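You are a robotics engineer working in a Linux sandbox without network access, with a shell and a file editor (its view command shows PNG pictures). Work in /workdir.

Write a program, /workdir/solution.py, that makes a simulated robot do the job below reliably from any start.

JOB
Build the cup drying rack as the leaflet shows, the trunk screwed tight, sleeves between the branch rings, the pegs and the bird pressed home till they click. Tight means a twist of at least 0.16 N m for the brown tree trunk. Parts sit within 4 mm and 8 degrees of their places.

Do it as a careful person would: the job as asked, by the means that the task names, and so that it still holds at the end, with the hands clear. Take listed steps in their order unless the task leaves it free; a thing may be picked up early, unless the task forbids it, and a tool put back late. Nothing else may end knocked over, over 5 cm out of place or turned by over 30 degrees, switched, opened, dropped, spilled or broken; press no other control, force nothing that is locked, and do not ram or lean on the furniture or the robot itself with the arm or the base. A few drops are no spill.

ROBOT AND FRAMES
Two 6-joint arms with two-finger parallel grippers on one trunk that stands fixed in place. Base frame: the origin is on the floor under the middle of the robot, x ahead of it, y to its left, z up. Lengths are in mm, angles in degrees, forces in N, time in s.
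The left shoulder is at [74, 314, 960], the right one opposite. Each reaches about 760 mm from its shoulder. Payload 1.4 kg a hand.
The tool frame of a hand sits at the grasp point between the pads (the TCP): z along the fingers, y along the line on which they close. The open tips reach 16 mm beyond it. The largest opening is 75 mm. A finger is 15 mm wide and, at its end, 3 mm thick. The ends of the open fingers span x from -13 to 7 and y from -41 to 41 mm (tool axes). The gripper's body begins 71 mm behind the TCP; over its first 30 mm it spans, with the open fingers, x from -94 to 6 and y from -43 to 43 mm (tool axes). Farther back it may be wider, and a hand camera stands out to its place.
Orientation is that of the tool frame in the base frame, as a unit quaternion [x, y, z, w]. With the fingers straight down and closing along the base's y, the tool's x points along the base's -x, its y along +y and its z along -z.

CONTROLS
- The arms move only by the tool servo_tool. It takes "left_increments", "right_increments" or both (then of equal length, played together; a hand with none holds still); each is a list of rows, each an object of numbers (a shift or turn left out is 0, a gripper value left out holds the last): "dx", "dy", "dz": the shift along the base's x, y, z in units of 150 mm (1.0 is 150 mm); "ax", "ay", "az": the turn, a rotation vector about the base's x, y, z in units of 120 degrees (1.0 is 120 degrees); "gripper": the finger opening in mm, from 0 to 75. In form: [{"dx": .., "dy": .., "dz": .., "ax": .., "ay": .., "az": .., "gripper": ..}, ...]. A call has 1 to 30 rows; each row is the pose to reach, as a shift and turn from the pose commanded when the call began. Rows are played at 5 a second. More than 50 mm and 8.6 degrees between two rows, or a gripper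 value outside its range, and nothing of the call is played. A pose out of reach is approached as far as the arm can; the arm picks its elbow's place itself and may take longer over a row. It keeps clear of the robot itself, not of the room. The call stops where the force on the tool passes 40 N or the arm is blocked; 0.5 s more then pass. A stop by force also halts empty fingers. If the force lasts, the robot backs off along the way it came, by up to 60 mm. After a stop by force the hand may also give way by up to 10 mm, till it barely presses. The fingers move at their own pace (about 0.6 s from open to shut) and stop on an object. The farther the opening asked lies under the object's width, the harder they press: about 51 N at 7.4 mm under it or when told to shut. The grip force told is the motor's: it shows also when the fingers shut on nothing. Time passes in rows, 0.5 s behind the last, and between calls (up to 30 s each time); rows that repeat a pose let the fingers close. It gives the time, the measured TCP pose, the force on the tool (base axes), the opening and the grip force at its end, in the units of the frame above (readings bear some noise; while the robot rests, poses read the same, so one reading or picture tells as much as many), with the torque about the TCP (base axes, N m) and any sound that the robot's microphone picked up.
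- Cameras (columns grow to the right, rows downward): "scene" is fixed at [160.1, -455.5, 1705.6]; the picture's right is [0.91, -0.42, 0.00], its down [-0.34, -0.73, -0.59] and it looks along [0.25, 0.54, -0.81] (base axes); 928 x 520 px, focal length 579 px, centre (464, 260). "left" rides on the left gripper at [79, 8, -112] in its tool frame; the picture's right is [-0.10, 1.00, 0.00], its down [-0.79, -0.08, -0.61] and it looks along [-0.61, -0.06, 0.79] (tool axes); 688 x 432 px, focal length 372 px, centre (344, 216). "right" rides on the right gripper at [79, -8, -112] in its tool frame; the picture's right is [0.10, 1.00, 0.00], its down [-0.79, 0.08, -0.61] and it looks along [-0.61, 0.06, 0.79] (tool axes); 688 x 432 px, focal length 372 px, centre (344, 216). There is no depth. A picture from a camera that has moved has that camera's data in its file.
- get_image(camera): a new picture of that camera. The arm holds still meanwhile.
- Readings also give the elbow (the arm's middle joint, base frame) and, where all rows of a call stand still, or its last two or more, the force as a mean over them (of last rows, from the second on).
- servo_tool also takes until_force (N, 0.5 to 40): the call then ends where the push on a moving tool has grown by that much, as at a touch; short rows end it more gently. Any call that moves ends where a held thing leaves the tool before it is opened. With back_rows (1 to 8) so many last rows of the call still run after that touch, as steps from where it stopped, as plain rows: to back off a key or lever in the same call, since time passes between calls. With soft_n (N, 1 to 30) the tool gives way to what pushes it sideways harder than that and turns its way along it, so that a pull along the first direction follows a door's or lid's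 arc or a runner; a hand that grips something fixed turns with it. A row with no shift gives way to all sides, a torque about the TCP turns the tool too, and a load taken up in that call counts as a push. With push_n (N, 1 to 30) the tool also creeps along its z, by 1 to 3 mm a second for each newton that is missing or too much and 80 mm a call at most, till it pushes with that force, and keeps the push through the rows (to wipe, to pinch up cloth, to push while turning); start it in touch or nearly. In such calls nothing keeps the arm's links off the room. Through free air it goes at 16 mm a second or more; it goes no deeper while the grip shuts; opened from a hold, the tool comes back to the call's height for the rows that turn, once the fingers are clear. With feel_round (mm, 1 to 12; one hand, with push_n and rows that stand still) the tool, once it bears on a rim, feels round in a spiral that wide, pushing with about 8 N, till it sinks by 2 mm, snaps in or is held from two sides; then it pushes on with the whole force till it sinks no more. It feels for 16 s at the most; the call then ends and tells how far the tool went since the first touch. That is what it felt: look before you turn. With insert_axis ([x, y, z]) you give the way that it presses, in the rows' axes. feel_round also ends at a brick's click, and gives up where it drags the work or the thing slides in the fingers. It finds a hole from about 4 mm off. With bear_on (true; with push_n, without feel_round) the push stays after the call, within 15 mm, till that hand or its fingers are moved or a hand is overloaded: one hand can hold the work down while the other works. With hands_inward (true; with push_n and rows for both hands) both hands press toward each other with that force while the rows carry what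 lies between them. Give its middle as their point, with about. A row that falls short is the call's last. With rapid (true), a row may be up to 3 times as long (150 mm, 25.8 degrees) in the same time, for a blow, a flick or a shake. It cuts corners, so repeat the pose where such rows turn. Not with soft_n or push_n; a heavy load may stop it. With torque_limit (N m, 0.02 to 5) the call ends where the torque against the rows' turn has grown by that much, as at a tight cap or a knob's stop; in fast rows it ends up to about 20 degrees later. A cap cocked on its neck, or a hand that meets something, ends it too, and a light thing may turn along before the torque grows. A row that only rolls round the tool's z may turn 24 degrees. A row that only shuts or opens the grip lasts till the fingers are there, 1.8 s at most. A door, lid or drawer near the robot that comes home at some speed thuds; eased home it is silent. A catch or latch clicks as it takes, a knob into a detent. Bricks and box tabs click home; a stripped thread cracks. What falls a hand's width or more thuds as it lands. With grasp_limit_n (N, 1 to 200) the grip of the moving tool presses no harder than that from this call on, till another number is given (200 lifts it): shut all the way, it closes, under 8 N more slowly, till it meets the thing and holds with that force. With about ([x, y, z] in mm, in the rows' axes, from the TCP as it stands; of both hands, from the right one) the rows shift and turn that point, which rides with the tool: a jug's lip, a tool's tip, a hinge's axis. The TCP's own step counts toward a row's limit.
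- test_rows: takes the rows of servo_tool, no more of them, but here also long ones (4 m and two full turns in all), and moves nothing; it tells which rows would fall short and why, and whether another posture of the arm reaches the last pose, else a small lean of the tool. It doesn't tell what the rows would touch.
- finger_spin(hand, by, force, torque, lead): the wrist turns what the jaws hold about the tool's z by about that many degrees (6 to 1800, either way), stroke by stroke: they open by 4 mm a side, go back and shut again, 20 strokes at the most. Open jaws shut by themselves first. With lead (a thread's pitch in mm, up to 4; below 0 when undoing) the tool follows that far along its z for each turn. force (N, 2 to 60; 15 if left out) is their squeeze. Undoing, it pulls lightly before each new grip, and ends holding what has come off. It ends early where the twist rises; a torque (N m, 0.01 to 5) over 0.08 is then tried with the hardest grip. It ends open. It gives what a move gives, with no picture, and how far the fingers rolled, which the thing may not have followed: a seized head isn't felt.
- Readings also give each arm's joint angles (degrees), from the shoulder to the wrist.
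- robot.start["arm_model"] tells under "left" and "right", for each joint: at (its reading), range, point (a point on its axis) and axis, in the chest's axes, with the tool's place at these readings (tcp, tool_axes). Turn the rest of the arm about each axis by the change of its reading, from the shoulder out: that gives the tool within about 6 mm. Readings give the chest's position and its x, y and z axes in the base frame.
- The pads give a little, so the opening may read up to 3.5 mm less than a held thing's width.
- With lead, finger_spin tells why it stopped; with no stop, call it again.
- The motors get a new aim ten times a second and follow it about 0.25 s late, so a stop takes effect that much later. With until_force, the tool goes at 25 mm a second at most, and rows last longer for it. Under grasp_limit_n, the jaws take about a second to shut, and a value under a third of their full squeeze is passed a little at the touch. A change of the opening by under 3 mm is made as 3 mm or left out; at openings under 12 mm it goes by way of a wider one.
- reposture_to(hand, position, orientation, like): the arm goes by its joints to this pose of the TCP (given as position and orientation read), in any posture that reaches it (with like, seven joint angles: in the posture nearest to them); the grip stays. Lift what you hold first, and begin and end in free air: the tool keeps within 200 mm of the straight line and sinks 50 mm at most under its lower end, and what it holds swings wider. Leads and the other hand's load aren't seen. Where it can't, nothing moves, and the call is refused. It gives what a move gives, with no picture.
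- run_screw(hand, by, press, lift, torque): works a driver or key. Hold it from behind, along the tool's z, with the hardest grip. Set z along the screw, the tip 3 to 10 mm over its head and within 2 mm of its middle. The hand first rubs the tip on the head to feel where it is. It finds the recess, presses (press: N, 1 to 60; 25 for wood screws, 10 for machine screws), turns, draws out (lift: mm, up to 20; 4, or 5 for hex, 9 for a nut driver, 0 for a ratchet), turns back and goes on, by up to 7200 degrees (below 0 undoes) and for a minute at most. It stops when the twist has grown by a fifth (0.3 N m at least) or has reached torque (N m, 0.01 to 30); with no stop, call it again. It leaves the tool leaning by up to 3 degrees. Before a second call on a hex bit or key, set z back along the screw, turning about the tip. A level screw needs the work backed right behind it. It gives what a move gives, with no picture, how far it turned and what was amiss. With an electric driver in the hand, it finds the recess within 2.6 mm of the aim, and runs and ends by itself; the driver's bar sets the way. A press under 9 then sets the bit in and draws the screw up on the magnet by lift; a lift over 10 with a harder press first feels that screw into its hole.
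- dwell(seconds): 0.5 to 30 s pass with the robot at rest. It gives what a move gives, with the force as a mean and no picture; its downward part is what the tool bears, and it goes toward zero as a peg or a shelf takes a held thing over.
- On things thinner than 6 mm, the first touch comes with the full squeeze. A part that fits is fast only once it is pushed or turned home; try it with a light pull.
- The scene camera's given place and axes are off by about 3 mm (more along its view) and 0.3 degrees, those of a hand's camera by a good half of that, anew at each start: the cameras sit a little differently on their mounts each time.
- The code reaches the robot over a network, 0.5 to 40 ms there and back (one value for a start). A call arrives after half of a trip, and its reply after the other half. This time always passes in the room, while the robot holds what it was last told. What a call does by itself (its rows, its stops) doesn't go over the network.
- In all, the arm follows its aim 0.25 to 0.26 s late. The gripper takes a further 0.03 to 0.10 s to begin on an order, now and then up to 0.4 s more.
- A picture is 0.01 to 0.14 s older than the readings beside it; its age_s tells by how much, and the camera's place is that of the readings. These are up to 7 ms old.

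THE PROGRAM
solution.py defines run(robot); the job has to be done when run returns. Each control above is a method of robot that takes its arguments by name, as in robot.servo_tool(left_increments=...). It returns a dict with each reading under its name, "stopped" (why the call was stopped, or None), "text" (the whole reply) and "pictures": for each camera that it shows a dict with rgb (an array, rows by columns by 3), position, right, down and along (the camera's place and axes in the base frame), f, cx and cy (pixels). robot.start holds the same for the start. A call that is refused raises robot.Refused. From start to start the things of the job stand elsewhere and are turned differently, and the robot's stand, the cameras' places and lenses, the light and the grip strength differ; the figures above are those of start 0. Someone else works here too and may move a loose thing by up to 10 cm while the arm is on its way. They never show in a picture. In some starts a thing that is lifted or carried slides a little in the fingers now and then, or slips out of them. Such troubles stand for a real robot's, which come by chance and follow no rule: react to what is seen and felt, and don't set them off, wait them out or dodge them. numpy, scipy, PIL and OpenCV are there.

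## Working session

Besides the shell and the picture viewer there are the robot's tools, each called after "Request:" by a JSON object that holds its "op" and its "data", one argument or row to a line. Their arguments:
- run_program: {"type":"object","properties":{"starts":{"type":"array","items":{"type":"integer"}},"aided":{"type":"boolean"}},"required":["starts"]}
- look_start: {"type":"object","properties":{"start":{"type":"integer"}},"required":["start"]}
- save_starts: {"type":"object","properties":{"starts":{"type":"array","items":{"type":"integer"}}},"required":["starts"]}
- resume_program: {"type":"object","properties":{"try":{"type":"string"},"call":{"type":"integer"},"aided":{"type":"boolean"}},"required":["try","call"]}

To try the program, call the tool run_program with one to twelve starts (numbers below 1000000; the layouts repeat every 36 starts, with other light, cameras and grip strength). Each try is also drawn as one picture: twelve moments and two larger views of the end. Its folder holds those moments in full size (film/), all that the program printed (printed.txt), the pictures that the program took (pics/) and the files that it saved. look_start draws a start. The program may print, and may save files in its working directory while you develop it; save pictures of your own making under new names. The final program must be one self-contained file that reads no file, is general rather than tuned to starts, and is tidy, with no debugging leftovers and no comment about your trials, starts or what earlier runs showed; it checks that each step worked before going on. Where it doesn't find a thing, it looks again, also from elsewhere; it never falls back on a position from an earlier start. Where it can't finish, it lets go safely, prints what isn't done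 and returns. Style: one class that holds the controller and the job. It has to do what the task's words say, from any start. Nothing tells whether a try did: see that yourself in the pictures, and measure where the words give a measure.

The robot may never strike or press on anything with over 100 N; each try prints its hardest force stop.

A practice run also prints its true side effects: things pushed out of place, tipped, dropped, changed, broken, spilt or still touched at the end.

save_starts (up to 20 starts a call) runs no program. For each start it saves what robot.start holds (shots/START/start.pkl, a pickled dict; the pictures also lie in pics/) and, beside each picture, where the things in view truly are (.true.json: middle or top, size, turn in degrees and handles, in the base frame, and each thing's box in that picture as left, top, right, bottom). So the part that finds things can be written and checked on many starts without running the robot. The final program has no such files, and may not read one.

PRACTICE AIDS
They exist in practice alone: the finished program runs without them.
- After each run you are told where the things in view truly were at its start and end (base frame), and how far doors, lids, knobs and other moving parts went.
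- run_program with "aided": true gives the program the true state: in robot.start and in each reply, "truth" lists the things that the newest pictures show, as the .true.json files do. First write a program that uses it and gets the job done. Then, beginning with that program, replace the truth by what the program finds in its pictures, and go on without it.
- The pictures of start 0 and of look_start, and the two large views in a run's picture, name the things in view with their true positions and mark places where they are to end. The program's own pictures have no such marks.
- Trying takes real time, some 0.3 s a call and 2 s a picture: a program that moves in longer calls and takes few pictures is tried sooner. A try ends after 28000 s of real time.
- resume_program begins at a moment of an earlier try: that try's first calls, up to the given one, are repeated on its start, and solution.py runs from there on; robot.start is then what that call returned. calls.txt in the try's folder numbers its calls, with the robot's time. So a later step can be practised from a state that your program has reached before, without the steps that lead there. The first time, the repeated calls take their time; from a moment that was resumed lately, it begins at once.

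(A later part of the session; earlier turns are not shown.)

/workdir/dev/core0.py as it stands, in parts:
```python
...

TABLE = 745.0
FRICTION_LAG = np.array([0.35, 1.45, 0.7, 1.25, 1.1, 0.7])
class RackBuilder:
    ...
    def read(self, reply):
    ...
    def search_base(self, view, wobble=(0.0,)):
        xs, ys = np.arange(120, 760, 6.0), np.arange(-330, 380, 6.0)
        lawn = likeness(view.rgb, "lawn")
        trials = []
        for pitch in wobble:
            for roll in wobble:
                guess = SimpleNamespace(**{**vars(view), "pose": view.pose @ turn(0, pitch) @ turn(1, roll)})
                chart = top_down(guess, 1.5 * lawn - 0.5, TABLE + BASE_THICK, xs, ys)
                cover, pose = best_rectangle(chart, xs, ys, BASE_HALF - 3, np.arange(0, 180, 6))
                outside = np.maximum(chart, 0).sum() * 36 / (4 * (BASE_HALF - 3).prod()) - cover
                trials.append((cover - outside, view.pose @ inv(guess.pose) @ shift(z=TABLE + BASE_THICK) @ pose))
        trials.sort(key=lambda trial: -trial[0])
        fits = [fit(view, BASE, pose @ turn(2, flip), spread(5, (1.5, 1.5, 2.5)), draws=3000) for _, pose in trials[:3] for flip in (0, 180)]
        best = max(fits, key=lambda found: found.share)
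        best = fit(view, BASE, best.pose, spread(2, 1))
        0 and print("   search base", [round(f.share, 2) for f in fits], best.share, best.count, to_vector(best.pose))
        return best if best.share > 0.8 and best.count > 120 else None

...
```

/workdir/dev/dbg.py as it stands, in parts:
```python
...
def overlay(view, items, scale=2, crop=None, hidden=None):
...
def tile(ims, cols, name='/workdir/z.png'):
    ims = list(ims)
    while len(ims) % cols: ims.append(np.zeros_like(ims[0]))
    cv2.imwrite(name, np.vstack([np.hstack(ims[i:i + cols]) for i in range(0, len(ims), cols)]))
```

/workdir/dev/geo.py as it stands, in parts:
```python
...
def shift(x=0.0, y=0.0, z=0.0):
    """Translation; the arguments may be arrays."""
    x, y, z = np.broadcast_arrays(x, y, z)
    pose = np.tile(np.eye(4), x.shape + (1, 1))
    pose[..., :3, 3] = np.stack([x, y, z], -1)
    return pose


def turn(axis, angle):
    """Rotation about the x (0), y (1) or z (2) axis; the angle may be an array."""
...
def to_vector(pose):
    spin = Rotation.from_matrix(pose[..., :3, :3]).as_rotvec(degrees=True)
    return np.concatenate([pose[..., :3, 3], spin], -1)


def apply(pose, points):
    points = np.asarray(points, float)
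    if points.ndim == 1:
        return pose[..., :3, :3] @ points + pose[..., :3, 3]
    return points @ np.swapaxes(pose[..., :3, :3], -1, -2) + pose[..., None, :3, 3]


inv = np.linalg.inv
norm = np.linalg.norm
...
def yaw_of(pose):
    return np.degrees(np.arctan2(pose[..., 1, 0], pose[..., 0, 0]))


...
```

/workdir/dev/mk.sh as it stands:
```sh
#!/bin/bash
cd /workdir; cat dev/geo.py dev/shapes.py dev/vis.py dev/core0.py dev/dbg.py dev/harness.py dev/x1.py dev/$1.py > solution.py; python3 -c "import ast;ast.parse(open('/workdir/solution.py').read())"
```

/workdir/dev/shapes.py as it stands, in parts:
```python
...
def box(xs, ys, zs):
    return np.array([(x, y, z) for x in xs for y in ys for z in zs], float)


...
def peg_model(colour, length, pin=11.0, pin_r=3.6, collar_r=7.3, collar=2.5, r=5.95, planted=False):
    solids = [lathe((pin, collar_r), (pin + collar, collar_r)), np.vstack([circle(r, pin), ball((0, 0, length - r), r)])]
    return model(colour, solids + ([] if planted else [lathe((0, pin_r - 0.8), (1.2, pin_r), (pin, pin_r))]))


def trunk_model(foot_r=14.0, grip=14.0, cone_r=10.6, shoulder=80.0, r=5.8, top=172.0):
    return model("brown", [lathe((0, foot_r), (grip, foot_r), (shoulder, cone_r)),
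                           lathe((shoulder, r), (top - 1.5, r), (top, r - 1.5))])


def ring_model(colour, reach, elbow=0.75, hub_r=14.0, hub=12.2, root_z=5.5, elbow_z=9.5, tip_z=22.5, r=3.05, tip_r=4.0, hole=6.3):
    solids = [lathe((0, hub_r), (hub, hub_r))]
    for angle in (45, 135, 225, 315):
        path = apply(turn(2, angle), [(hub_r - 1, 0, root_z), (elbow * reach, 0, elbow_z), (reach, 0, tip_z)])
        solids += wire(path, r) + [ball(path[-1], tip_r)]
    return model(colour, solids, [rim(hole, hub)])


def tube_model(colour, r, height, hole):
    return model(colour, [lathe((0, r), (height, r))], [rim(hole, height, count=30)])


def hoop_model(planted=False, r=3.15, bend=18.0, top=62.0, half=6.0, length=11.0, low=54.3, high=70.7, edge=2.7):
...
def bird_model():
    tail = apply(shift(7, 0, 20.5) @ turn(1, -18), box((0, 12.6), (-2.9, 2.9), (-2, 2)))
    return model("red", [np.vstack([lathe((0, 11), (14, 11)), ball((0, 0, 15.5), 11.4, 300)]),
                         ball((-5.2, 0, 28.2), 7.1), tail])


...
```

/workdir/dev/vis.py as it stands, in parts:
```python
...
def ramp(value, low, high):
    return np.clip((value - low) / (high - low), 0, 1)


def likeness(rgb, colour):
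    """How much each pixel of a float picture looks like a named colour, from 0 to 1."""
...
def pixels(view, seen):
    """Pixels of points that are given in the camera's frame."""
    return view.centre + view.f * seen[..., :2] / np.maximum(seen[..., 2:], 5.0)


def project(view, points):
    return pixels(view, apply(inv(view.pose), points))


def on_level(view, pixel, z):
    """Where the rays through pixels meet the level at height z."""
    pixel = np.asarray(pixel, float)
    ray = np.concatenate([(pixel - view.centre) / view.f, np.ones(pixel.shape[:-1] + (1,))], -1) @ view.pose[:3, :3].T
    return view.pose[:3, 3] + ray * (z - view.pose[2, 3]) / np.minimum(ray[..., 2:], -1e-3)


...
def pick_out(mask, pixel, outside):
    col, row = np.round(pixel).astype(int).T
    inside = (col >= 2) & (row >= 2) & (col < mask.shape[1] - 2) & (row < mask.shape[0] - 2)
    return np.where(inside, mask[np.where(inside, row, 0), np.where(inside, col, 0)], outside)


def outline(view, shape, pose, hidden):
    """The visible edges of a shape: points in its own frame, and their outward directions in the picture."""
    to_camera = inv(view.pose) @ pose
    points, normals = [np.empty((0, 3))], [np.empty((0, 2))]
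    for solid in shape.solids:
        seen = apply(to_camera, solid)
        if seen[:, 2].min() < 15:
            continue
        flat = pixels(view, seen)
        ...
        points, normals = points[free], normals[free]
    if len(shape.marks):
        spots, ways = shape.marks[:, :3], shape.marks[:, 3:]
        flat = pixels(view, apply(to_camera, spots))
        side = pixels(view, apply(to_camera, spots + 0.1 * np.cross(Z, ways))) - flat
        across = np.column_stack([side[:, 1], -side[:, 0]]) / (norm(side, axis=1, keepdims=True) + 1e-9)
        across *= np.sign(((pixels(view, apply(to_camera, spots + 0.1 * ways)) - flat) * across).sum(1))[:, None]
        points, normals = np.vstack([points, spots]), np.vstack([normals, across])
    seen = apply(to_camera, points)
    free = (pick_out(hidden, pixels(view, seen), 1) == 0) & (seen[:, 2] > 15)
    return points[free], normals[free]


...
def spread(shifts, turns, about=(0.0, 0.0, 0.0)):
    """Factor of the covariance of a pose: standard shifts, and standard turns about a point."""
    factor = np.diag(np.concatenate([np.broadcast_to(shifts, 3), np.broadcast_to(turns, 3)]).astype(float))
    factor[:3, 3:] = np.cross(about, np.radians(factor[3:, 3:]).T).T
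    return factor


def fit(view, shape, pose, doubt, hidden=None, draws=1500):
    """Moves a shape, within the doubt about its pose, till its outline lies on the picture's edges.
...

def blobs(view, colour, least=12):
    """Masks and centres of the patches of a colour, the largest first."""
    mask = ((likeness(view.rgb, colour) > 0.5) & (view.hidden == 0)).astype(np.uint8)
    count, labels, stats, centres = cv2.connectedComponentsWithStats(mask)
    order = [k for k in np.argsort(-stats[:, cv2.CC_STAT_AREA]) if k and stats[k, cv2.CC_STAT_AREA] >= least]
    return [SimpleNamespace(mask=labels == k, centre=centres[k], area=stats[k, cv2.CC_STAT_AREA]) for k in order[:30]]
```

Request:
{"op": "run_program", "data": {
  "starts": [3,10,11,16,17,33]
}}

```text
start 3: the program crashed; ended at 54 s after 37 calls; force stops 0; side effects: none; picture: runs/024_start3/film.png
truly, at the start (base frame, mm): green rack base middle [520.0, 72.0, 763.0], turned -149.0 degrees; white plate hoop middle [456.0, 410.0, 784.0], turned -90.0 degrees; white plate hoop middle [456.0, 370.0, 784.0], turned -90.0 degrees; white plate hoop middle [456.0, 330.0, 784.0], turned -90.0 degrees; white plate hoop middle [456.0, 290.0, 784.0], turned -90.0 degrees; blue spoon holder middle [407.0, -132.0, 775.0], turned 89.0 degrees; large green branch ring middle [602.0, -152.0, 762.0], turned 89.0 degrees; brown trunk sleeve middle [452.0, -239.0, 759.0], turned 89.0 degrees; medium orange branch ring middle [500.0, -145.0, 762.0], turned 89.0 degrees; brown trunk sleeve middle [460.0, -312.0, 759.0], turned -88.0 degrees; small pink branch ring middle [521.0, -265.0, 762.0], turned 89.0 degrees; short yellow peg middle [576.0, 425.0, 780.0], turned 90.0 degrees; short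 yellow peg middle [576.0, 375.0, 780.0], turned 90.0 degrees; short yellow peg middle [576.0, 325.0, 780.0], turned 90.0 degrees; short yellow peg middle [576.0, 275.0, 780.0], turned 90.0 degrees; tall teal peg middle [626.0, 425.0, 803.0], turned 90.0 degrees
truly, at the end (base frame, mm): green rack base middle [520.0, 72.0, 763.0], turned -149.0 degrees; white plate hoop middle [456.0, 410.0, 784.0], turned -90.0 degrees; white plate hoop middle [456.0, 370.0, 784.0], turned -90.0 degrees; white plate hoop middle [456.0, 330.0, 784.0], turned -90.0 degrees; white plate hoop middle [456.0, 290.0, 784.0], turned -90.0 degrees; blue spoon holder middle [407.0, -132.0, 775.0], turned 89.0 degrees; large green branch ring middle [602.0, -152.0, 762.0], turned 89.0 degrees; brown trunk sleeve middle [452.0, -239.0, 759.0], turned 89.0 degrees; medium orange branch ring middle [500.0, -145.0, 762.0], turned 89.0 degrees; brown trunk sleeve middle [460.0, -312.0, 759.0], turned -88.0 degrees; small pink branch ring middle [521.0, -265.0, 762.0], turned 89.0 degrees; short yellow peg middle [576.0, 425.0, 780.0], turned 90.0 degrees; short yellow peg middle [576.0, 375.0, 780.0], turned 90.0 degrees; short yellow peg middle [576.0, 325.0, 780.0], turned 90.0 degrees; short yellow peg middle [576.0, 275.0, 780.0], turned 90.0 degrees; tall teal peg middle [626.0, 425.0, 803.0], turned 90.0 degrees
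calibrated 24 30.226664304733276 [ 511.63   87.45  765.4    -0.     -0.   -147.41] [array([ 0.99,  0.44,  0.66,  3.41, -2.26,  3.03]), array([ 2.1 ,  0.15,  0.12, -1.1 ,  0.93,  0.26])]
UNREACHABLE [  0.77  44.38  47.57  88.05  -0.   -24.23]
UNREACHABLE [ 20.5   63.52  11.72 104.76   0.    45.5 ]
Traceback (most recent call last):
  File "solution.py", line 792, in run
    B.swing(h,shift(*p)@hand_down(yaw,0)); keep(B.look(h),tag='survey')
    ~~~~~~~^^^^^^^^^^^^^^^^^^^^^^^^^^^^^^
  File "solution.py", line 570, in swing
    return self.follow(hand, q, 30.0, **options)
           ~~~~~~~~~~~^^^^^^^^^^^^^^^^^^^^^^^^^^
  File "solution.py", line 551, in follow
    if not self.send(hand, aims[k:k + 30], grip, **options):
           ~~~~~~~~~^^^^^^^^^^^^^^^^^^^^^^^^^^^^^^^^^^^^^^^
  File "solution.py", line 522, in send
    self.read(self.robot.servo_tool(**{hand + "_increments": rows}, **options))
              ~~~~~~~~~~~~~~~~~~~~~^^^^^^^^^^^^^^^^^^^^^^^^^^^^^^^^^^^^^^^^^^^
  File "solution.py", line 683, in call
    return f(*a, **k)
Refused: row 2 steps farther than a row can; nothing moved

start 10: the program ran to its end; ended at 57 s after 39 calls; force stops 0; side effects: none; picture: runs/024_start10/film.png
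truly, at the start (base frame, mm): green rack base middle [365.0, 46.0, 763.0], turned 169.0 degrees; white plate hoop middle [299.0, 362.0, 784.0], turned -91.0 degrees; white plate hoop middle [298.0, 322.0, 784.0], turned -91.0 degrees; white plate hoop middle [297.0, 282.0, 784.0], turned -91.0 degrees; white plate hoop middle [297.0, 242.0, 784.0], turned -91.0 degrees; blue spoon holder middle [253.0, -207.0, 775.0], turned 92.0 degrees; large green branch ring middle [463.0, -229.0, 762.0], turned -101.0 degrees; brown trunk sleeve middle [307.0, -296.0, 759.0], turned -167.0 degrees; medium orange branch ring middle [346.0, -214.0, 762.0], turned 92.0 degrees; brown trunk sleeve middle [317.0, -378.0, 759.0], turned -89.0 degrees; small pink branch ring middle [374.0, -333.0, 762.0], turned 92.0 degrees; short yellow peg middle [419.0, 375.0, 780.0], turned 89.0 degrees; short yellow peg middle [418.0, 325.0, 780.0], turned 89.0 degrees; short yellow peg middle [417.0, 275.0, 780.0], turned 89.0 degrees; short yellow peg middle [416.0, 225.0, 780.0], turned 89.0 degrees; tall teal peg middle [469.0, 374.0, 803.0], turned 89.0 degrees
truly, at the end (base frame, mm): green rack base middle [365.0, 46.0, 763.0], turned 169.0 degrees; white plate hoop middle [299.0, 362.0, 784.0], turned -91.0 degrees; white plate hoop middle [298.0, 322.0, 784.0], turned -91.0 degrees; white plate hoop middle [297.0, 282.0, 784.0], turned -91.0 degrees; white plate hoop middle [297.0, 242.0, 784.0], turned -91.0 degrees; blue spoon holder middle [253.0, -207.0, 775.0], turned 92.0 degrees; large green branch ring middle [463.0, -229.0, 762.0], turned -101.0 degrees; brown trunk sleeve middle [307.0, -296.0, 759.0], turned -167.0 degrees; brown trunk sleeve middle [317.0, -378.0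, 759.0], turned -89.0 degrees; small pink branch ring middle [374.0, -333.0, 762.0], turned 92.0 degrees; short yellow peg middle [419.0, 375.0, 780.0], turned 89.0 degrees; short yellow peg middle [418.0, 325.0, 780.0], turned 89.0 degrees; short yellow peg middle [417.0, 275.0, 780.0], turned 89.0 degrees; short yellow peg middle [416.0, 225.0, 780.0], turned 89.0 degrees; tall teal peg middle [469.0, 374.0, 803.0], turned 89.0 degrees; tall teal peg middle [468.0, 324.0, 803.0], turned 89.0 degrees
calibrated 24 29.266087770462036 [362.23  48.06 765.46   0.     0.   168.91] [array([ 0.16, -0.15,  0.75,  0.08, -0.71, -1.28]), array([-0.85,  0.21,  0.65,  0.71, -0.88,  4.16])]
CHECKPOINT 39 
............................................................................................................................................................................................................................................................................................................................................................................................................................................................................................................................................................................................................................................................................................................................................................................................................................................................................................................................................................................................................................................................................................................................................................................................................................................................................................................................................................................................................................................................................................................................................................

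start 11: the program ran to its end; ended at 61 s after 39 calls; force stops 0; side effects: none; picture: runs/024_start11/film.png
truly, at the start (base frame, mm): green rack base middle [490.0, 31.0, 763.0], turned -83.0 degrees; white plate hoop middle [456.0, 360.0, 784.0], turned -90.0 degrees; white plate hoop middle [456.0, 320.0, 784.0], turned -90.0 degrees; white plate hoop middle [456.0, 280.0, 784.0], turned -90.0 degrees; white plate hoop middle [456.0, 240.0, 784.0], turned -90.0 degrees; blue spoon holder middle [432.0, -187.0, 775.0], turned 88.0 degrees; large green branch ring middle [626.0, -207.0, 762.0], turned 88.0 degrees; brown trunk sleeve middle [492.0, -306.0, 759.0], turned 165.0 degrees; medium orange branch ring middle [524.0, -199.0, 762.0], turned 88.0 degrees; brown trunk sleeve middle [474.0, -348.0, 759.0], turned 88.0 degrees; small pink branch ring middle [548.0, -305.0, 762.0], turned -99.0 degrees; short yellow peg middle [576.0, 375.0, 780.0], turned 90.0 degrees; short yellow peg middle [576.0, 325.0, 780.0], turned 90.0 degrees; short yellow peg middle [576.0, 275.0, 780.0], turned 90.0 degrees; short yellow peg middle [576.0, 225.0, 780.0], turned 90.0 degrees; tall teal peg middle [626.0, 375.0, 803.0], turned 90.0 degrees
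truly, at the end (base frame, mm): green rack base middle [490.0, 31.0, 763.0], turned -83.0 degrees; white plate hoop middle [456.0, 360.0, 784.0], turned -90.0 degrees; white plate hoop middle [456.0, 320.0, 784.0], turned -90.0 degrees; white plate hoop middle [456.0, 280.0, 784.0], turned -90.0 degrees; white plate hoop middle [456.0, 240.0, 784.0], turned -90.0 degrees; blue spoon holder middle [432.0, -187.0, 775.0], turned 88.0 degrees; large green branch ring middle [626.0, -207.0, 762.0], turned 88.0 degrees; brown trunk sleeve middle [492.0, -306.0, 759.0], turned 165.0 degrees; medium orange branch ring middle [524.0, -199.0, 762.0], turned 88.0 degrees; brown trunk sleeve middle [474.0, -348.0, 759.0], turned 88.0 degrees; small pink branch ring middle [548.0, -305.0, 762.0], turned -99.0 degrees; short yellow peg middle [576.0, 375.0, 780.0], turned 90.0 degrees; short yellow peg middle [576.0, 325.0, 780.0], turned 90.0 degrees; short yellow peg middle [576.0, 275.0, 780.0], turned 90.0 degrees; short yellow peg middle [576.0, 225.0, 780.0], turned 90.0 degrees; tall teal peg middle [626.0, 375.0, 803.0], turned 90.0 degrees
calibrated 24 30.29783272743225 [485.99  45.08 765.55   0.     0.   -81.33] [array([ 0.74,  0.51,  0.57,  2.45, -2.55,  0.97]), array([ 1.72, -0.09,  0.41, -2.02, -0.29, -1.05])]
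CHECKPOINT 39 
............................................................................................................................................................................................................................................................................................................................................................................................................................................................................................................................................................................................................................................................................................................................................................................................................................................................................................................................................................................................................................................................................................................................................................................................................................................................................................................................................................................................................................................................................................................................................................

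start 16: the program crashed; ended at 4 s after 3 calls; force stops 0; side effects: none; picture: runs/024_start16/film.png
truly, at the start (base frame, mm): green rack base middle [416.0, -79.0, 763.0], turned -146.0 degrees; white plate hoop middle [351.0, 257.0, 784.0], turned -90.0 degrees; white plate hoop middle [350.0, 217.0, 784.0], turned -90.0 degrees; white plate hoop middle [350.0, 177.0, 784.0], turned -90.0 degrees; white plate hoop middle [350.0, 137.0, 784.0], turned -90.0 degrees; blue spoon holder middle [319.0, -300.0, 775.0], turned 90.0 degrees; large green branch ring middle [528.0, -326.0, 762.0], turned 171.0 degrees; brown trunk sleeve middle [366.0, -405.0, 759.0], turned 90.0 degrees; medium orange branch ring middle [412.0, -310.0, 762.0], turned 90.0 degrees; brown trunk sleeve middle [366.0, -460.0, 759.0], turned 90.0 degrees; small pink branch ring middle [436.0, -430.0, 762.0], turned 90.0 degrees; short yellow peg middle [471.0, 272.0, 780.0], turned 90.0 degrees; short yellow peg middle [470.0, 222.0, 780.0], turned 90.0 degrees; short yellow peg middle [470.0, 172.0, 780.0], turned 90.0 degrees; short yellow peg middle [470.0, 122.0, 780.0], turned 90.0 degrees; tall teal peg middle [521.0, 272.0, 803.0], turned 90.0 degrees
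truly, at the end (base frame, mm): green rack base middle [416.0, -79.0, 763.0], turned -146.0 degrees; white plate hoop middle [351.0, 257.0, 784.0], turned -90.0 degrees; white plate hoop middle [350.0, 217.0, 784.0], turned -90.0 degrees; white plate hoop middle [350.0, 177.0, 784.0], turned -90.0 degrees; white plate hoop middle [350.0, 137.0, 784.0], turned -90.0 degrees; blue spoon holder middle [319.0, -300.0, 775.0], turned 90.0 degrees; large green branch ring middle [528.0, -326.0, 762.0], turned 171.0 degrees; brown trunk sleeve middle [366.0, -405.0, 759.0], turned 90.0 degrees; medium orange branch ring middle [412.0, -310.0, 762.0], turned 90.0 degrees; brown trunk sleeve middle [366.0, -460.0, 759.0], turned 90.0 degrees; small pink branch ring middle [436.0, -430.0, 762.0], turned 90.0 degrees; short yellow peg middle [471.0, 272.0, 780.0], turned 90.0 degrees; short yellow peg middle [470.0, 222.0, 780.0], turned 90.0 degrees; short yellow peg middle [470.0, 172.0, 780.0], turned 90.0 degrees; short yellow peg middle [470.0, 122.0, 780.0], turned 90.0 degrees; tall teal peg middle [521.0, 272.0, 803.0], turned 90.0 degrees
Traceback (most recent call last):
  File "solution.py", line 786, in run
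    B.calibrate(); print('calibrated',B.robot.n,time.time()-t,to_vector(B.base),[a.offset for a in B.arms.values()])
    ~~~~~~~~~~~^^
  File "solution.py", line 633, in calibrate
    if self.base is None: self.base = upright(found.pose)
                                              ^^^^^^^^^^
AttributeError: 'NoneType' object has no attribute 'pose'

start 17: the program ran to its end; ended at 59 s after 39 calls; force stops 0; side effects: none; picture: runs/024_start17/film.png
truly, at the start (base frame, mm): green rack base middle [532.0, 14.0, 763.0], turned 82.0 degrees; white plate hoop middle [463.0, 390.0, 784.0], turned -99.0 degrees; white plate hoop middle [457.0, 350.0, 784.0], turned -99.0 degrees; white plate hoop middle [450.0, 311.0, 784.0], turned -99.0 degrees; white plate hoop middle [444.0, 271.0, 784.0], turned -99.0 degrees; blue spoon holder middle [411.0, -207.0, 775.0], turned 91.0 degrees; large green branch ring middle [615.0, -197.0, 762.0], turned -8.0 degrees; brown trunk sleeve middle [461.0, -311.0, 759.0], turned 91.0 degrees; medium orange branch ring middle [504.0, -215.0, 762.0], turned 91.0 degrees; brown trunk sleeve middle [462.0, -366.0, 759.0], turned 91.0 degrees; small pink branch ring middle [531.0, -334.0, 762.0], turned 91.0 degrees; short yellow peg middle [584.0, 386.0, 780.0], turned 81.0 degrees; short yellow peg middle [576.0, 336.0, 780.0], turned 81.0 degrees; short yellow peg middle [568.0, 287.0, 780.0], turned 81.0 degrees; short yellow peg middle [560.0, 238.0, 780.0], turned 81.0 degrees; tall teal peg middle [633.0, 378.0, 803.0], turned 81.0 degrees
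truly, at the end (base frame, mm): green rack base middle [532.0, 14.0, 763.0], turned 82.0 degrees; white plate hoop middle [463.0, 390.0, 784.0], turned -99.0 degrees; white plate hoop middle [457.0, 350.0, 784.0], turned -99.0 degrees; white plate hoop middle [450.0, 311.0, 784.0], turned -99.0 degrees; white plate hoop middle [444.0, 271.0, 784.0], turned -99.0 degrees; blue spoon holder middle [411.0, -207.0, 775.0], turned 91.0 degrees; large green branch ring middle [615.0, -197.0, 762.0], turned -8.0 degrees; brown trunk sleeve middle [461.0, -311.0, 759.0], turned 91.0 degrees; medium orange branch ring middle [504.0, -215.0, 762.0], turned 91.0 degrees; brown trunk sleeve middle [462.0, -366.0, 759.0], turned 91.0 degrees; small pink branch ring middle [531.0, -334.0, 762.0], turned 91.0 degrees; short yellow peg middle [584.0, 386.0, 780.0], turned 81.0 degrees; short yellow peg middle [576.0, 336.0, 780.0], turned 81.0 degrees; short yellow peg middle [568.0, 287.0, 780.0], turned 81.0 degrees; short yellow peg middle [560.0, 238.0, 780.0], turned 81.0 degrees; tall teal peg middle [633.0, 378.0, 803.0], turned 81.0 degrees
calibrated 24 29.388165950775146 [524.37  16.43 765.66   0.     0.    82.09] [array([ 0.5 , -0.05,  1.46,  1.86, -0.43,  0.73]), array([ 0.99,  0.12,  0.59,  0.89,  1.48, -1.69])]
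UNREACHABLE [ -7.97  52.48  32.91  94.61  -0.   -32.97]
UNREACHABLE [11.9  56.98 24.29 98.72  0.   36.9 ]
CHECKPOINT 39 
............................................................................................................................................................................................................................................................................................................................................................................................................................................................................................................................................................................................................................................................................................................................................................................................................................................................................................................................................................................................................................................................................................................................................................................................................................................................................................................................................................................................................................................................................................................................................................

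start 33: the program ran to its end; ended at 56 s after 39 calls; force stops 0; side effects: none; picture: runs/024_start33/film.png
truly, at the start (base frame, mm): green rack base middle [317.0, -76.0, 763.0], turned -74.0 degrees; white plate hoop middle [306.0, 260.0, 784.0], turned -90.0 degrees; white plate hoop middle [306.0, 220.0, 784.0], turned -90.0 degrees; white plate hoop middle [306.0, 180.0, 784.0], turned -90.0 degrees; white plate hoop middle [306.0, 140.0, 784.0], turned -90.0 degrees; blue spoon holder middle [271.0, -303.0, 775.0], turned 93.0 degrees; large green branch ring middle [467.0, -309.0, 762.0], turned 93.0 degrees; brown trunk sleeve middle [324.0, -406.0, 759.0], turned 93.0 degrees; medium orange branch ring middle [365.0, -309.0, 762.0], turned 93.0 degrees; brown trunk sleeve middle [326.0, -461.0, 759.0], turned 93.0 degrees; small pink branch ring middle [395.0, -427.0, 762.0], turned 93.0 degrees; short yellow peg middle [426.0, 275.0, 780.0], turned 90.0 degrees; short yellow peg middle [426.0, 225.0, 780.0], turned 90.0 degrees; short yellow peg middle [426.0, 175.0, 780.0], turned 90.0 degrees; short yellow peg middle [426.0, 125.0, 780.0], turned 90.0 degrees; tall teal peg middle [476.0, 275.0, 803.0], turned 90.0 degrees
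truly, at the end (base frame, mm): green rack base middle [317.0, -76.0, 763.0], turned -74.0 degrees; white plate hoop middle [306.0, 260.0, 784.0], turned -90.0 degrees; white plate hoop middle [306.0, 220.0, 784.0], turned -90.0 degrees; white plate hoop middle [306.0, 180.0, 784.0], turned -90.0 degrees; white plate hoop middle [306.0, 140.0, 784.0], turned -90.0 degrees; blue spoon holder middle [271.0, -303.0, 775.0], turned 93.0 degrees; large green branch ring middle [467.0, -309.0, 762.0], turned 93.0 degrees; brown trunk sleeve middle [324.0, -406.0, 759.0], turned 93.0 degrees; medium orange branch ring middle [365.0, -309.0, 762.0], turned 93.0 degrees; brown trunk sleeve middle [326.0, -461.0, 759.0], turned 93.0 degrees; small pink branch ring middle [395.0, -427.0, 762.0], turned 93.0 degrees; short yellow peg middle [426.0, 275.0, 780.0], turned 90.0 degrees; short yellow peg middle [426.0, 225.0, 780.0], turned 90.0 degrees; short yellow peg middle [426.0, 175.0, 780.0], turned 90.0 degrees; short yellow peg middle [426.0, 125.0, 780.0], turned 90.0 degrees; tall teal peg middle [476.0, 275.0, 803.0], turned 90.0 degrees
calibrated 24 29.243481636047363 [314.85 -78.75 765.89   0.     0.   -75.32] [array([-1.47, -0.09,  0.72, -1.59, -2.69, -1.49]), array([-0.58,  0.22,  0.13,  1.37,  0.41, -0.07])]
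CHECKPOINT 39 
............................................................................................................................................................................................................................................................................................................................................................................................................................................................................................................................................................................................................................................................................................................................................................................................................................................................................................................................................................................................................................................................................................................................................................................................................................................................................................................................................................................................................................................................................................................................................................
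```

```bash
cd /workdir; for d in runs/02[4-9]*; do echo $d; grep -v "^\.\.\." $d/printed.txt | cut -c1-230 | tail -5; done
```

```text
runs/024_start10
calibrated 24 29.266087770462036 [362.23  48.06 765.46   0.     0.   168.91] [array([ 0.16, -0.15,  0.75,  0.08, -0.71, -1.28]), array([-0.85,  0.21,  0.65,  0.71, -0.88,  4.16])]
CHECKPOINT 39 
runs/024_start11
calibrated 24 30.29783272743225 [485.99  45.08 765.55   0.     0.   -81.33] [array([ 0.74,  0.51,  0.57,  2.45, -2.55,  0.97]), array([ 1.72, -0.09,  0.41, -2.02, -0.29, -1.05])]
CHECKPOINT 39 
runs/024_start16
    ~~~~~~~~~~~^^
  File "solution.py", line 633, in calibrate
    if self.base is None: self.base = upright(found.pose)
                                              ^^^^^^^^^^
AttributeError: 'NoneType' object has no attribute 'pose'
runs/024_start17
calibrated 24 29.388165950775146 [524.37  16.43 765.66   0.     0.    82.09] [array([ 0.5 , -0.05,  1.46,  1.86, -0.43,  0.73]), array([ 0.99,  0.12,  0.59,  0.89,  1.48, -1.69])]
UNREACHABLE [ -7.97  52.48  32.91  94.61  -0.   -32.97]
UNREACHABLE [11.9  56.98 24.29 98.72  0.   36.9 ]
CHECKPOINT 39 
runs/024_start3
           ~~~~~~~~~~~~^^
Refused: row 2 steps farther than a row can; nothing moved
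runs/024_start33
calibrated 24 29.243481636047363 [314.85 -78.75 765.89   0.     0.   -75.32] [array([-1.47, -0.09,  0.72, -1.59, -2.69, -1.49]), array([-0.58,  0.22,  0.13,  1.37,  0.41, -0.07])]
CHECKPOINT 39 
```

```bash
cd /workdir; cat > dev/L.py <<'EOF'
import pickle,glob,time,sys
exec(''.join(open(f'/workdir/dev/{n}.py').read() for n in ('geo','shapes','vis','dbg')))
def views(folder):
    V=pickle.load(open(glob.glob(f'/workdir/runs/{folder}/views.pkl')[0],'rb'))
    for v in V: v.rgb=v.rgb.astype('f4')
    return V
def bgr(v,s=1): return cv2.resize(np.clip(v.rgb,0,255).astype('u1')[:,:,::-1],None,fx=s,fy=s,interpolation=cv2.INTER_AREA)
EOF
python3 - <<'EOF'
exec(open('/workdir/dev/L.py').read())
ims=[]
for n in (10,11,17,33):
    V=[v for v in views(f'024_start{n}') if getattr(v,'tag','')=='survey']; ims+=[bgr(V[k],.65) for k in (0,1,3,4)]
ims.append(bgr(views('024_start16')[0],.65))
tile(ims,4)
EOF
```

```text
(no output)
```

View /workdir/z.png

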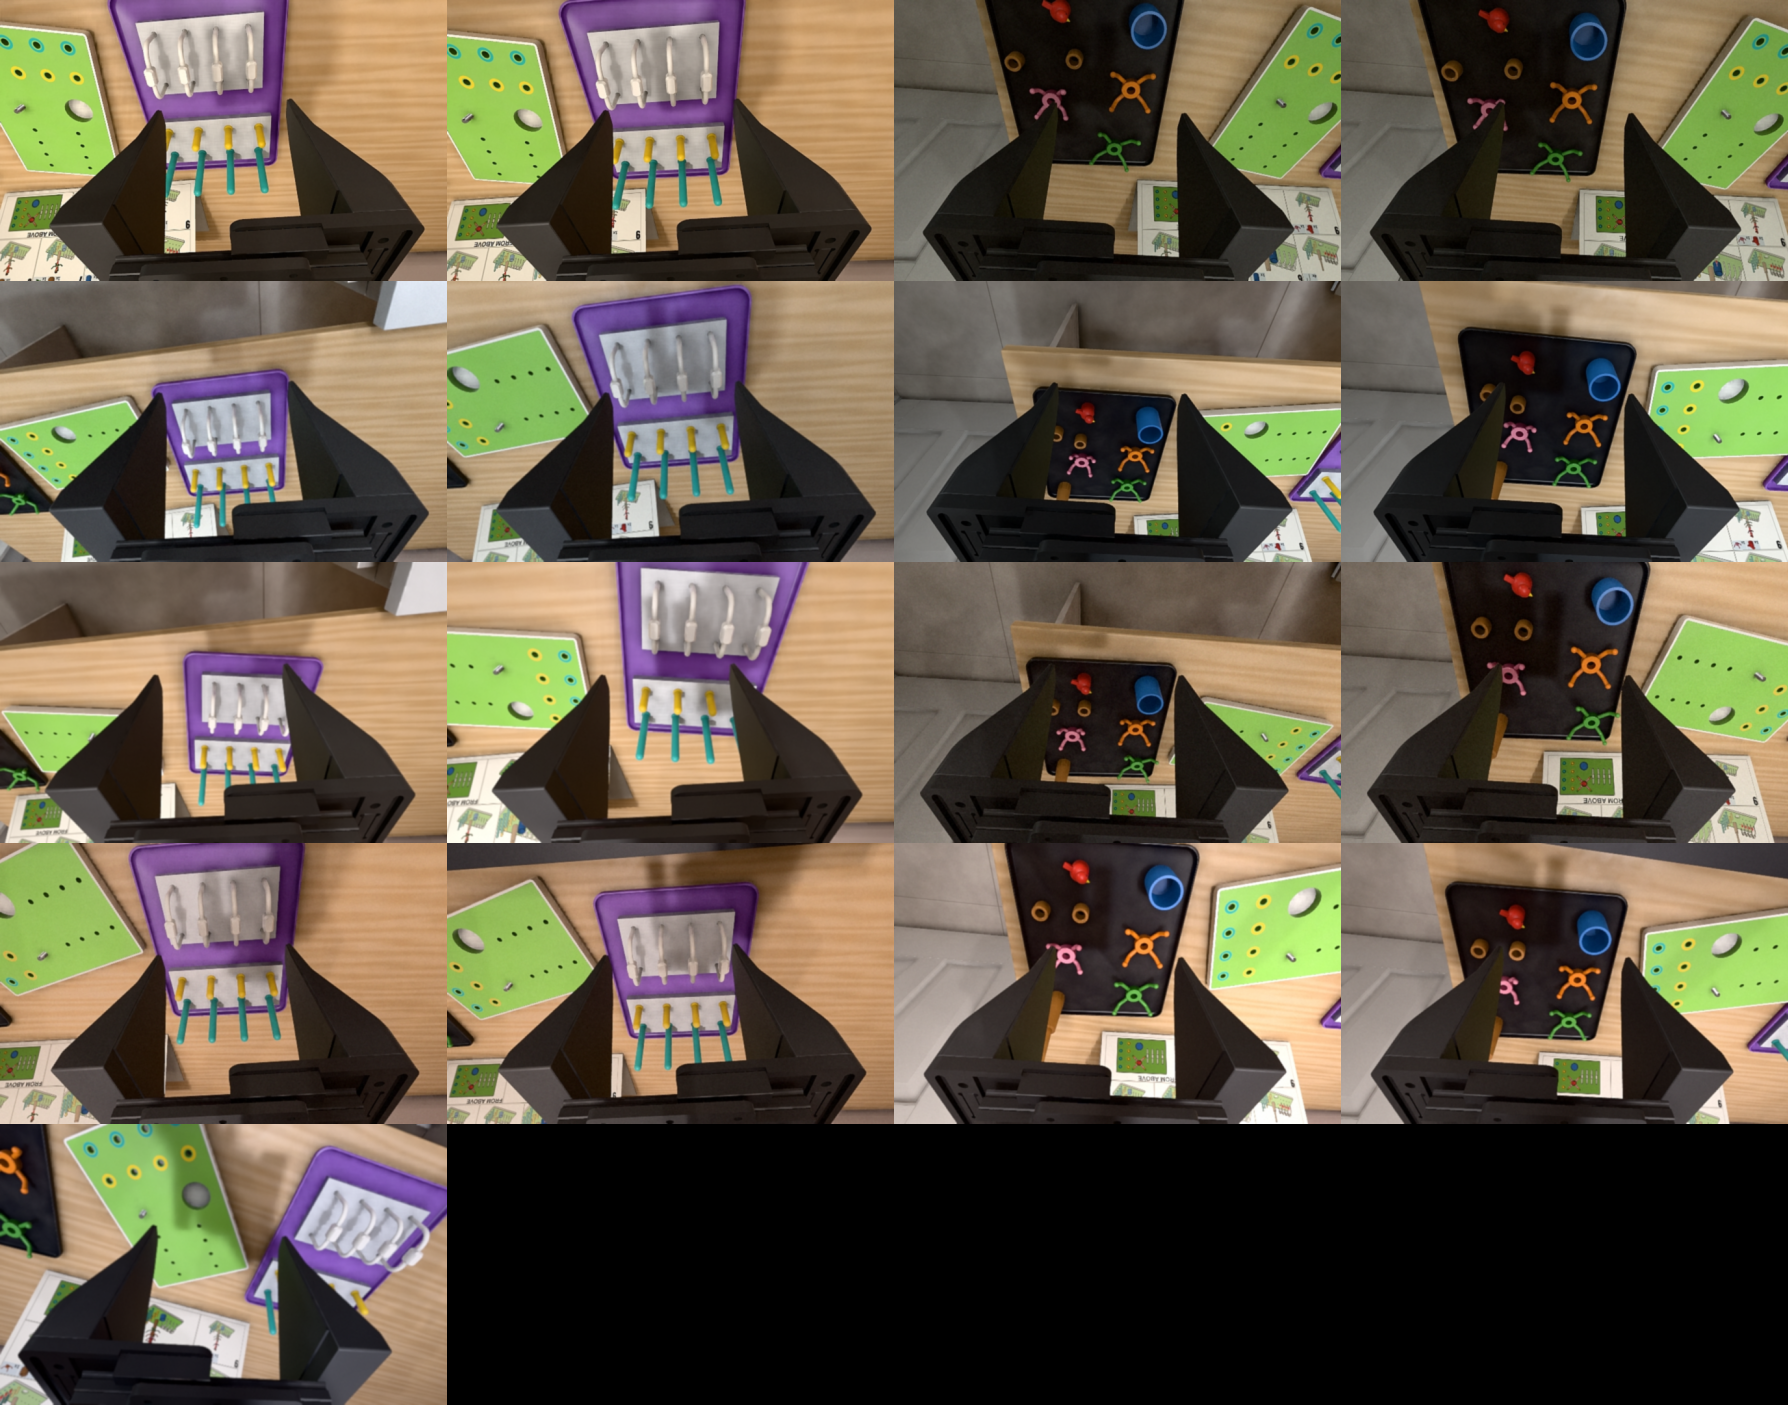

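```bash
cd /workdir; python3 - <<'EOF'
s=open('dev/vis.py').read()
s=s[:s.index('def blobs(')]
s+='''def proposals(view, shape, rests, wanted, count):
    """Poses at which a shape may rest: its outline is slid over the parts of the picture that have its colour.

    rests are the ways of resting, as poses over the origin; wanted tells which places count.
    """
    like = likeness(view.rgb, shape.colour) * (view.hidden == 0)
    soft = cv2.GaussianBlur(view.rgb, (0, 0), 0.8)
    level = soft.mean(-1, keepdims=True) + 25
    slopes = [cv2.Sobel(soft, cv2.CV_32F, 1 - k, k) / (4 * level) for k in (0, 1)]
    edges = np.stack([norm(np.cos(a) * slopes[0] + np.sin(a) * slopes[1], axis=-1) for a in np.arange(8) * np.pi / 8])
    edges = np.where(view.hidden, 0.3, edges ** 2 / (edges ** 2 + 0.12 ** 2)).astype(np.float32)
    like = np.where(view.hidden, 1.0, like).astype(np.float32)
    size = np.array(like.shape[::-1])
    slides = np.stack(np.meshgrid(*[np.arange(-24, 25, 2)] * 2), -1).reshape(-1, 2)
    cells = cv2.resize(like * (view.hidden == 0), tuple(size // 40), interpolation=cv2.INTER_AREA)
    middle, found = shape.points.mean(0), []
    for cell in np.argwhere(cv2.dilate(cells, np.ones((1, 1))) > 0.02):
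        seed = (cell[::-1] + 0.5) * size / (size // 40)
        for rest in rests:
            centre = apply(rest, middle)
            places = on_level(view, seed + slides, centre[2]) - centre
            if not wanted(places[len(slides) // 2] + centre):
                continue
            pose = shift(*places[len(slides) // 2]) @ rest
            points, normals = outline(view, shape, pose, None, 70)
            if len(points) < 20:
                continue
            flat = project(view, apply(pose, points))
            way = np.round(np.arctan2(normals[:, 1], normals[:, 0]) * 8 / np.pi).astype(int) % 8
            on, within, without = (np.round(flat + k * normals + slides[:, None]).astype(int) for k in (0, -2.5, 3))
            inside = ((on > 3) & (on < size - 4)).all(-1)
            on, within, without = (np.clip(spots, 0, size - 1) for spots in (on, within, without))
            score = edges[way, on[..., 1], on[..., 0]] * like[within[..., 1], within[..., 0]]
            if shape.colour != "white":
                score *= 1 - 0.5 * like[without[..., 1], without[..., 0]]
            score = np.where(inside, score, 0.15).mean(1)
            found.append((score.max(), shift(*places[score.argmax()]) @ rest))
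    chosen = []
    for score, pose in sorted(found, key=lambda entry: -entry[0]):
        if score > 0.25 and len(chosen) < count and all(
                norm(to_vector(inv(pose) @ other) * (1, 1, 1, 0.3, 0.3, 0.3)) > 8 for other in chosen):
            chosen.append(pose)
    return chosen


def top_down(view, values, z, xs, ys):
    """A map of picture values on the level z; 0 where that is hidden or out of view."""
    grid = np.stack([*np.meshgrid(xs, ys), np.full((len(ys), len(xs)), z)], -1)
    flat = project(view, grid).astype(np.float32)
    return cv2.remap(np.where(view.hidden, 0, values).astype(np.float32), flat, None, cv2.INTER_LINEAR)


def best_rectangle(chart, xs, ys, half, yaws):
    """The place and yaw at which a rectangle covers the largest sum of a map."""
    cell, best = xs[1] - xs[0], (-np.inf, None)
    span = np.arange(-int(norm(half) / cell) - 1, int(norm(half) / cell) + 2) * cell
    grid = np.stack([*np.meshgrid(span, span), np.zeros((len(span),) * 2)], -1)
    for yaw in yaws:
        inside = ramp(half - np.abs(apply(turn(2, -yaw), grid)[..., :2]), -cell / 2, cell / 2).prod(-1)
        _, score, _, (col, row) = cv2.minMaxLoc(cv2.filter2D(chart, -1, inside, borderType=cv2.BORDER_CONSTANT))
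        if score > best[0]:
            best = score, shift(xs[col], ys[row]) @ turn(2, yaw)
    return best[0] * cell ** 2 / (4 * half.prod()), best[1]
'''
s=s.replace('''def outline(view, shape, pose, hidden):''','''def outline(view, shape, pose, hidden, most=None):''')
s=s.replace('''    seen = apply(to_camera, points)
    free = (pick_out(hidden, pixels(view, seen), 1) == 0) & (seen[:, 2] > 15)
    return points[free], normals[free]''','''    if hidden is None:
        return points[::1 + len(points) // most], normals[::1 + len(points) // most]
    seen = apply(to_camera, points)
    free = (pick_out(hidden, pixels(view, seen), 1) == 0) & (seen[:, 2] > 15)
    return points[free], normals[free]''')
open('dev/vis.py','w').write(s)
c=open('dev/core0.py').read(); open('dev/core0.py','w').write('\n\n'+c[c.index('TABLE = 745.0'):])
EOF
cat > dev/t8.py <<'EOF'
exec(open('/workdir/dev/L.py').read())
K={'left':[('yellow',peg_model('yellow',61,planted=True),750,[0],4),('teal',peg_model('teal',106,planted=True),750,[0],4),('hoop',hoop_model(True),749,range(78,103,8),4)],
 'right':[('holder',tube_model('blue',20,52,17),749,[0],1),('sleeve',tube_model('brown',11,20,6.3),749,[0],2),('trunk',trunk_model(),749,[0],1),('bird',bird_model(),749,range(0,360,45),1),
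 ('green',ring_model('green',48),749,range(0,90,10),1),('orange',ring_model('orange',39),749,range(0,90,10),1),('pink',ring_model('pink',31),749,range(0,90,10),1)]}
ims=[]
for n in (10,11,17,33):
    V=[v for v in views(f'024_start{n}') if getattr(v,'tag','')=='survey']
    for v in (V[1],V[4]):
        items=[]; s=''; t=time.time(); sd=1 if v.hand=='left' else -1
        for name,S,z,yaws,cnt in K[v.hand]:
            P=proposals(v,S,[shift(z=z)@turn(2,y) for y in yaws],lambda p:200<p[0]<720 and 40<sd*p[1]<560,2*cnt+2)
            F=sorted([fit(v,S,p,spread((4,4,1),(.7,.7,1 if len(yaws)==1 else 20 if name=='bird' else 5))) for p in P],key=lambda f:-f.share*min(f.count,60))
            keep=[]
            for f in F:
                if all(norm(f.pose[:3,3]-g.pose[:3,3])>15 for g in keep): keep.append(f)
            s+='\n   '+name+' '+' '.join('%.2f/%d'%(f.share,f.count) for f in keep[:cnt+2])+(' yaw %.0f'%yaw_of(keep[0].pose) if name=='bird' else '')
            items+=[(S,f.pose) for f in keep[:cnt]]
        print(n,v.hand,'%.1fs'%(time.time()-t),s.replace('\n',' |')); ims.append(overlay(v,items,1)[:330,60:630])
tile(ims,3)
EOF
python3 dev/t8.py
```

```text
10 left 3.2s  |   yellow 0.98/49 0.94/46 0.92/46 0.88/30 0.37/18 0.24/14 |   teal 0.97/75 0.97/63 0.96/72 0.87/61 0.86/50 0.90/47 |   hoop 0.95/135 0.93/133 0.91/139 0.86/134 0.66/56 0.58/68
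10 right 2.8s  |   holder 0.98/112 |   sleeve 1.00/69 1.00/71 0.73/48 0.22/14 |   trunk  |   bird 1.00/61 yaw -118 |   green 0.97/189 0.26/48 |   orange 0.99/200 0.26/51 |   pink 0.98/45
11 left 2.9s  |   yellow 0.98/50 1.00/48 0.98/48 0.92/46 |   teal 0.98/60 0.98/55 0.89/55 0.84/48 |   hoop 0.95/129 0.90/135 0.85/120 0.61/63 0.51/65 0.46/71
11 right 3.0s  |   holder 1.00/106 0.41/35 |   sleeve 1.00/65 0.75/47 0.38/24 0.41/13 |   trunk  |   bird 0.98/51 yaw -121 |   green 0.97/175 |   orange 1.00/178 0.28/50 |   pink 0.97/140
17 left 2.8s  |   yellow 0.98/51 0.98/49 0.96/49 |   teal 0.99/78 0.95/74 0.95/74 0.76/42 |   hoop 0.91/147 0.87/133 0.84/145 0.74/111 0.63/71 0.62/73
17 right 3.7s  |   holder 0.97/112 |   sleeve 1.00/71 1.00/69 0.71/47 0.32/21 |   trunk 0.44/14 0.26/18 |   bird 0.98/59 yaw -118 |   green 0.94/171 0.25/48 |   orange 0.98/198 |   pink 0.98/84
33 left 2.2s  |   yellow 1.00/47 0.98/47 0.98/46 0.94/45 |   teal 1.00/49 0.97/38 0.89/41 0.93/37 0.56/28 0.50/25 |   hoop 0.89/122 0.83/94 0.78/98 0.52/64 0.45/50 0.43/48
33 right 3.6s  |   holder 0.99/106 |   sleeve 1.00/66 1.00/53 0.76/48 0.37/23 |   trunk 0.38/29 |   bird 0.98/51 yaw -120 |   green 0.93/166 0.29/49 |   orange 0.98/179 0.36/63 |   pink 0.96/65 0.30/36
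```

View /workdir/z.png

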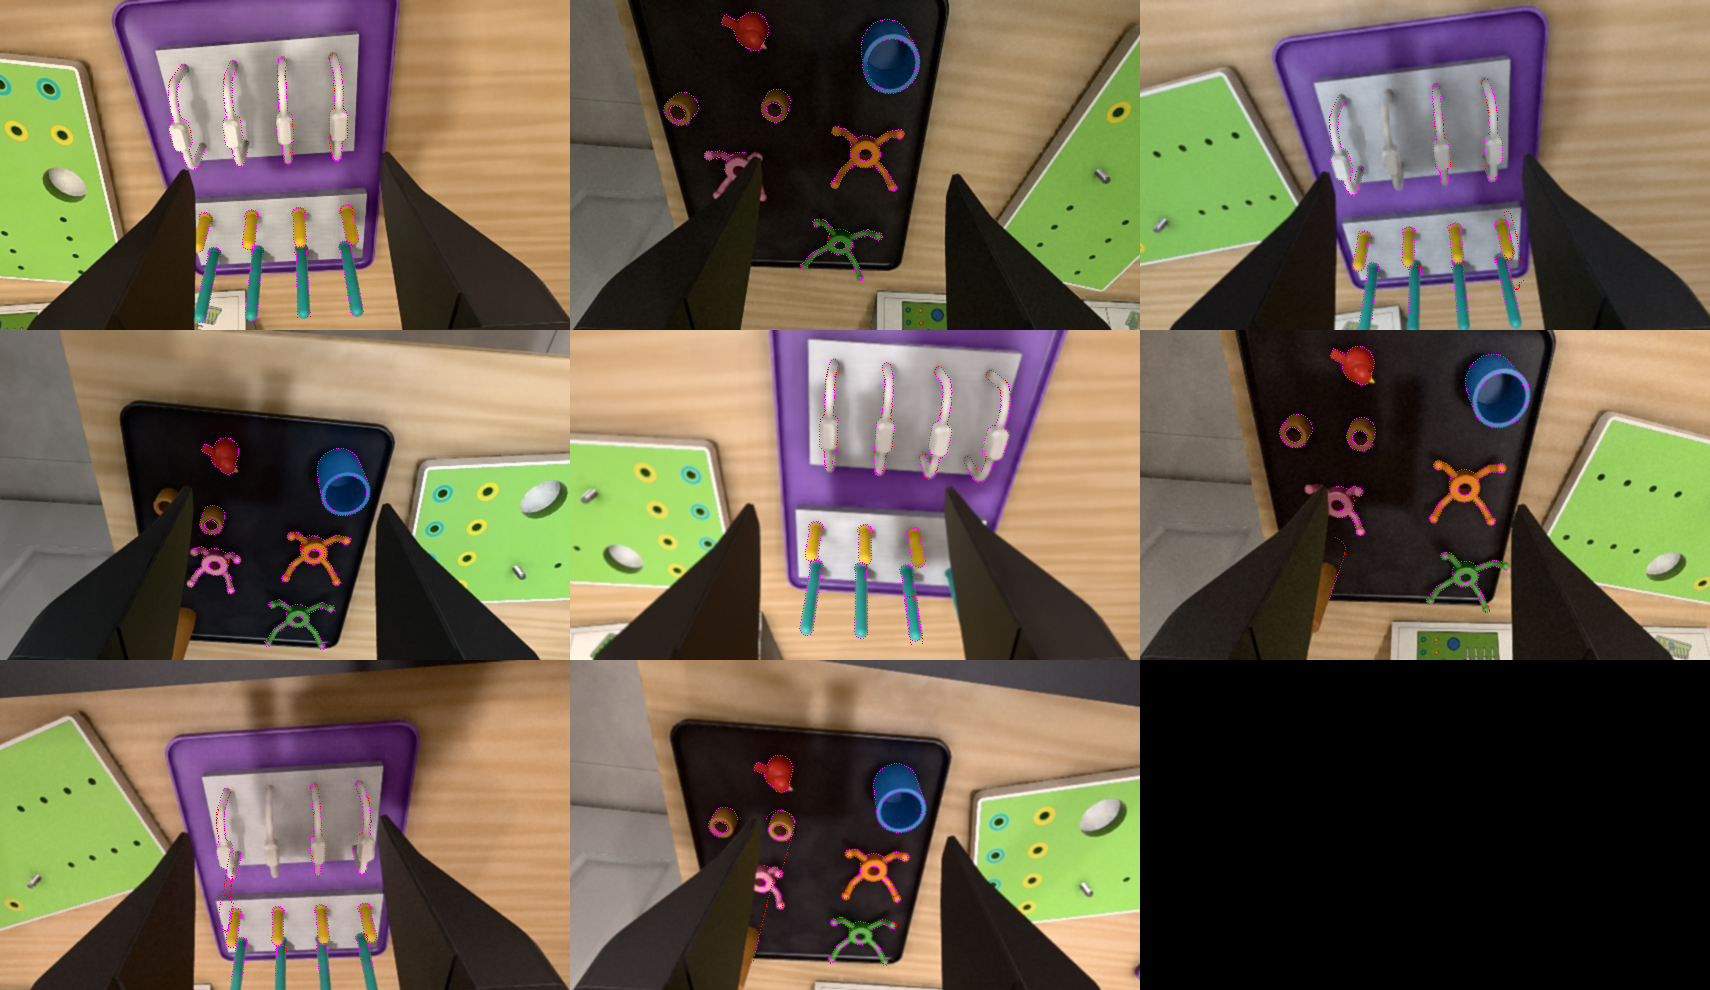

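```bash
cd /workdir; cat > dev/t9.py <<'EOF'
exec(open('/workdir/dev/L.py').read()+open('/workdir/dev/core0.py').read().replace('0 and print("   search','print("   search'))
B=RackBuilder.__new__(RackBuilder)
v=views('024_start16')[0]; t=time.time(); f=B.search_base(v,(-4,-2,0,2,4)); print(time.time()-t)
# tray rectangles
ims=[]
for n in (10,11,17,33):
    V=[v for v in views(f'024_start{n}') if getattr(v,'tag','')=='survey']
    for k in (0,1,3,4):
        v=V[k]; sd=1 if v.hand=='left' else -1
        xs,ys=np.arange(170,760,2.),(np.arange(30,620,2.) if sd>0 else np.arange(-570,20,2.))
        g=np.stack([top_down(v,v.rgb[...,c],753,xs,ys) for c in (2,1,0)],-1).astype('u1').copy()
        col,half=('purple',np.array([135,97.])) if sd>0 else ('black',np.array([150,110.]))
        like=likeness(v.rgb,col); t=time.time()
        x4,y4=xs[::2],ys[::2]
        sc,P=best_rectangle(top_down(v,like-.15,753,x4,y4),x4,y4,half,np.arange(-15,16,1.5))
        c=apply(P,box((-half[0],half[0]),(-half[1],half[1]),(0,)))[[0,1,3,2]]
        cv2.polylines(g,[np.int32((c[:,:2]-[xs[0],ys[0]])/2)],True,(0,255,255)); ims.append(g); print(n,k,'%.2f'%sc,to_vector(P)[[0,1,5]],'%.1f'%(time.time()-t))
tile(ims,4)
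EOF
python3 dev/t9.py
```

```text
   search base [np.float64(0.28), np.float64(0.24), np.float64(0.28), np.float64(0.24), np.float64(0.28), np.float64(0.24)] 0.2813299232736573 110 [449.58 -39.74 758.8   -1.7    2.06  33.25]
1.5852482318878174
10 0 0.18 [258.  322.   -1.5] 0.0
10 1 0.20 [270. 306.  12.] 0.0
10 3 0.65 [ 358. -270.    3.] 0.1
10 4 0.65 [ 362.  -270.     4.5] 0.1
11 0 0.18 [486. 330.   6.] 0.0
11 1 0.21 [410. 318.   0.] 0.0
11 3 0.59 [ 530. -238.   -3.] 0.1
11 4 0.65 [ 538. -242.    0.] 0.0
17 0 0.17 [482. 318.  -9.] 0.0
17 1 0.14 [510. 310.  -9.] 0.0
17 3 0.59 [ 506. -266.    0.] 0.1
17 4 0.65 [ 518.  -278.     7.5] 0.1
33 0 0.22 [270.  198.   -1.5] 0.1
33 1 0.18 [270.  190.   -1.5] 0.1
33 3 0.65 [ 374. -374.    3.] 0.1
33 4 0.62 [ 370. -374.    3.] 0.1
```

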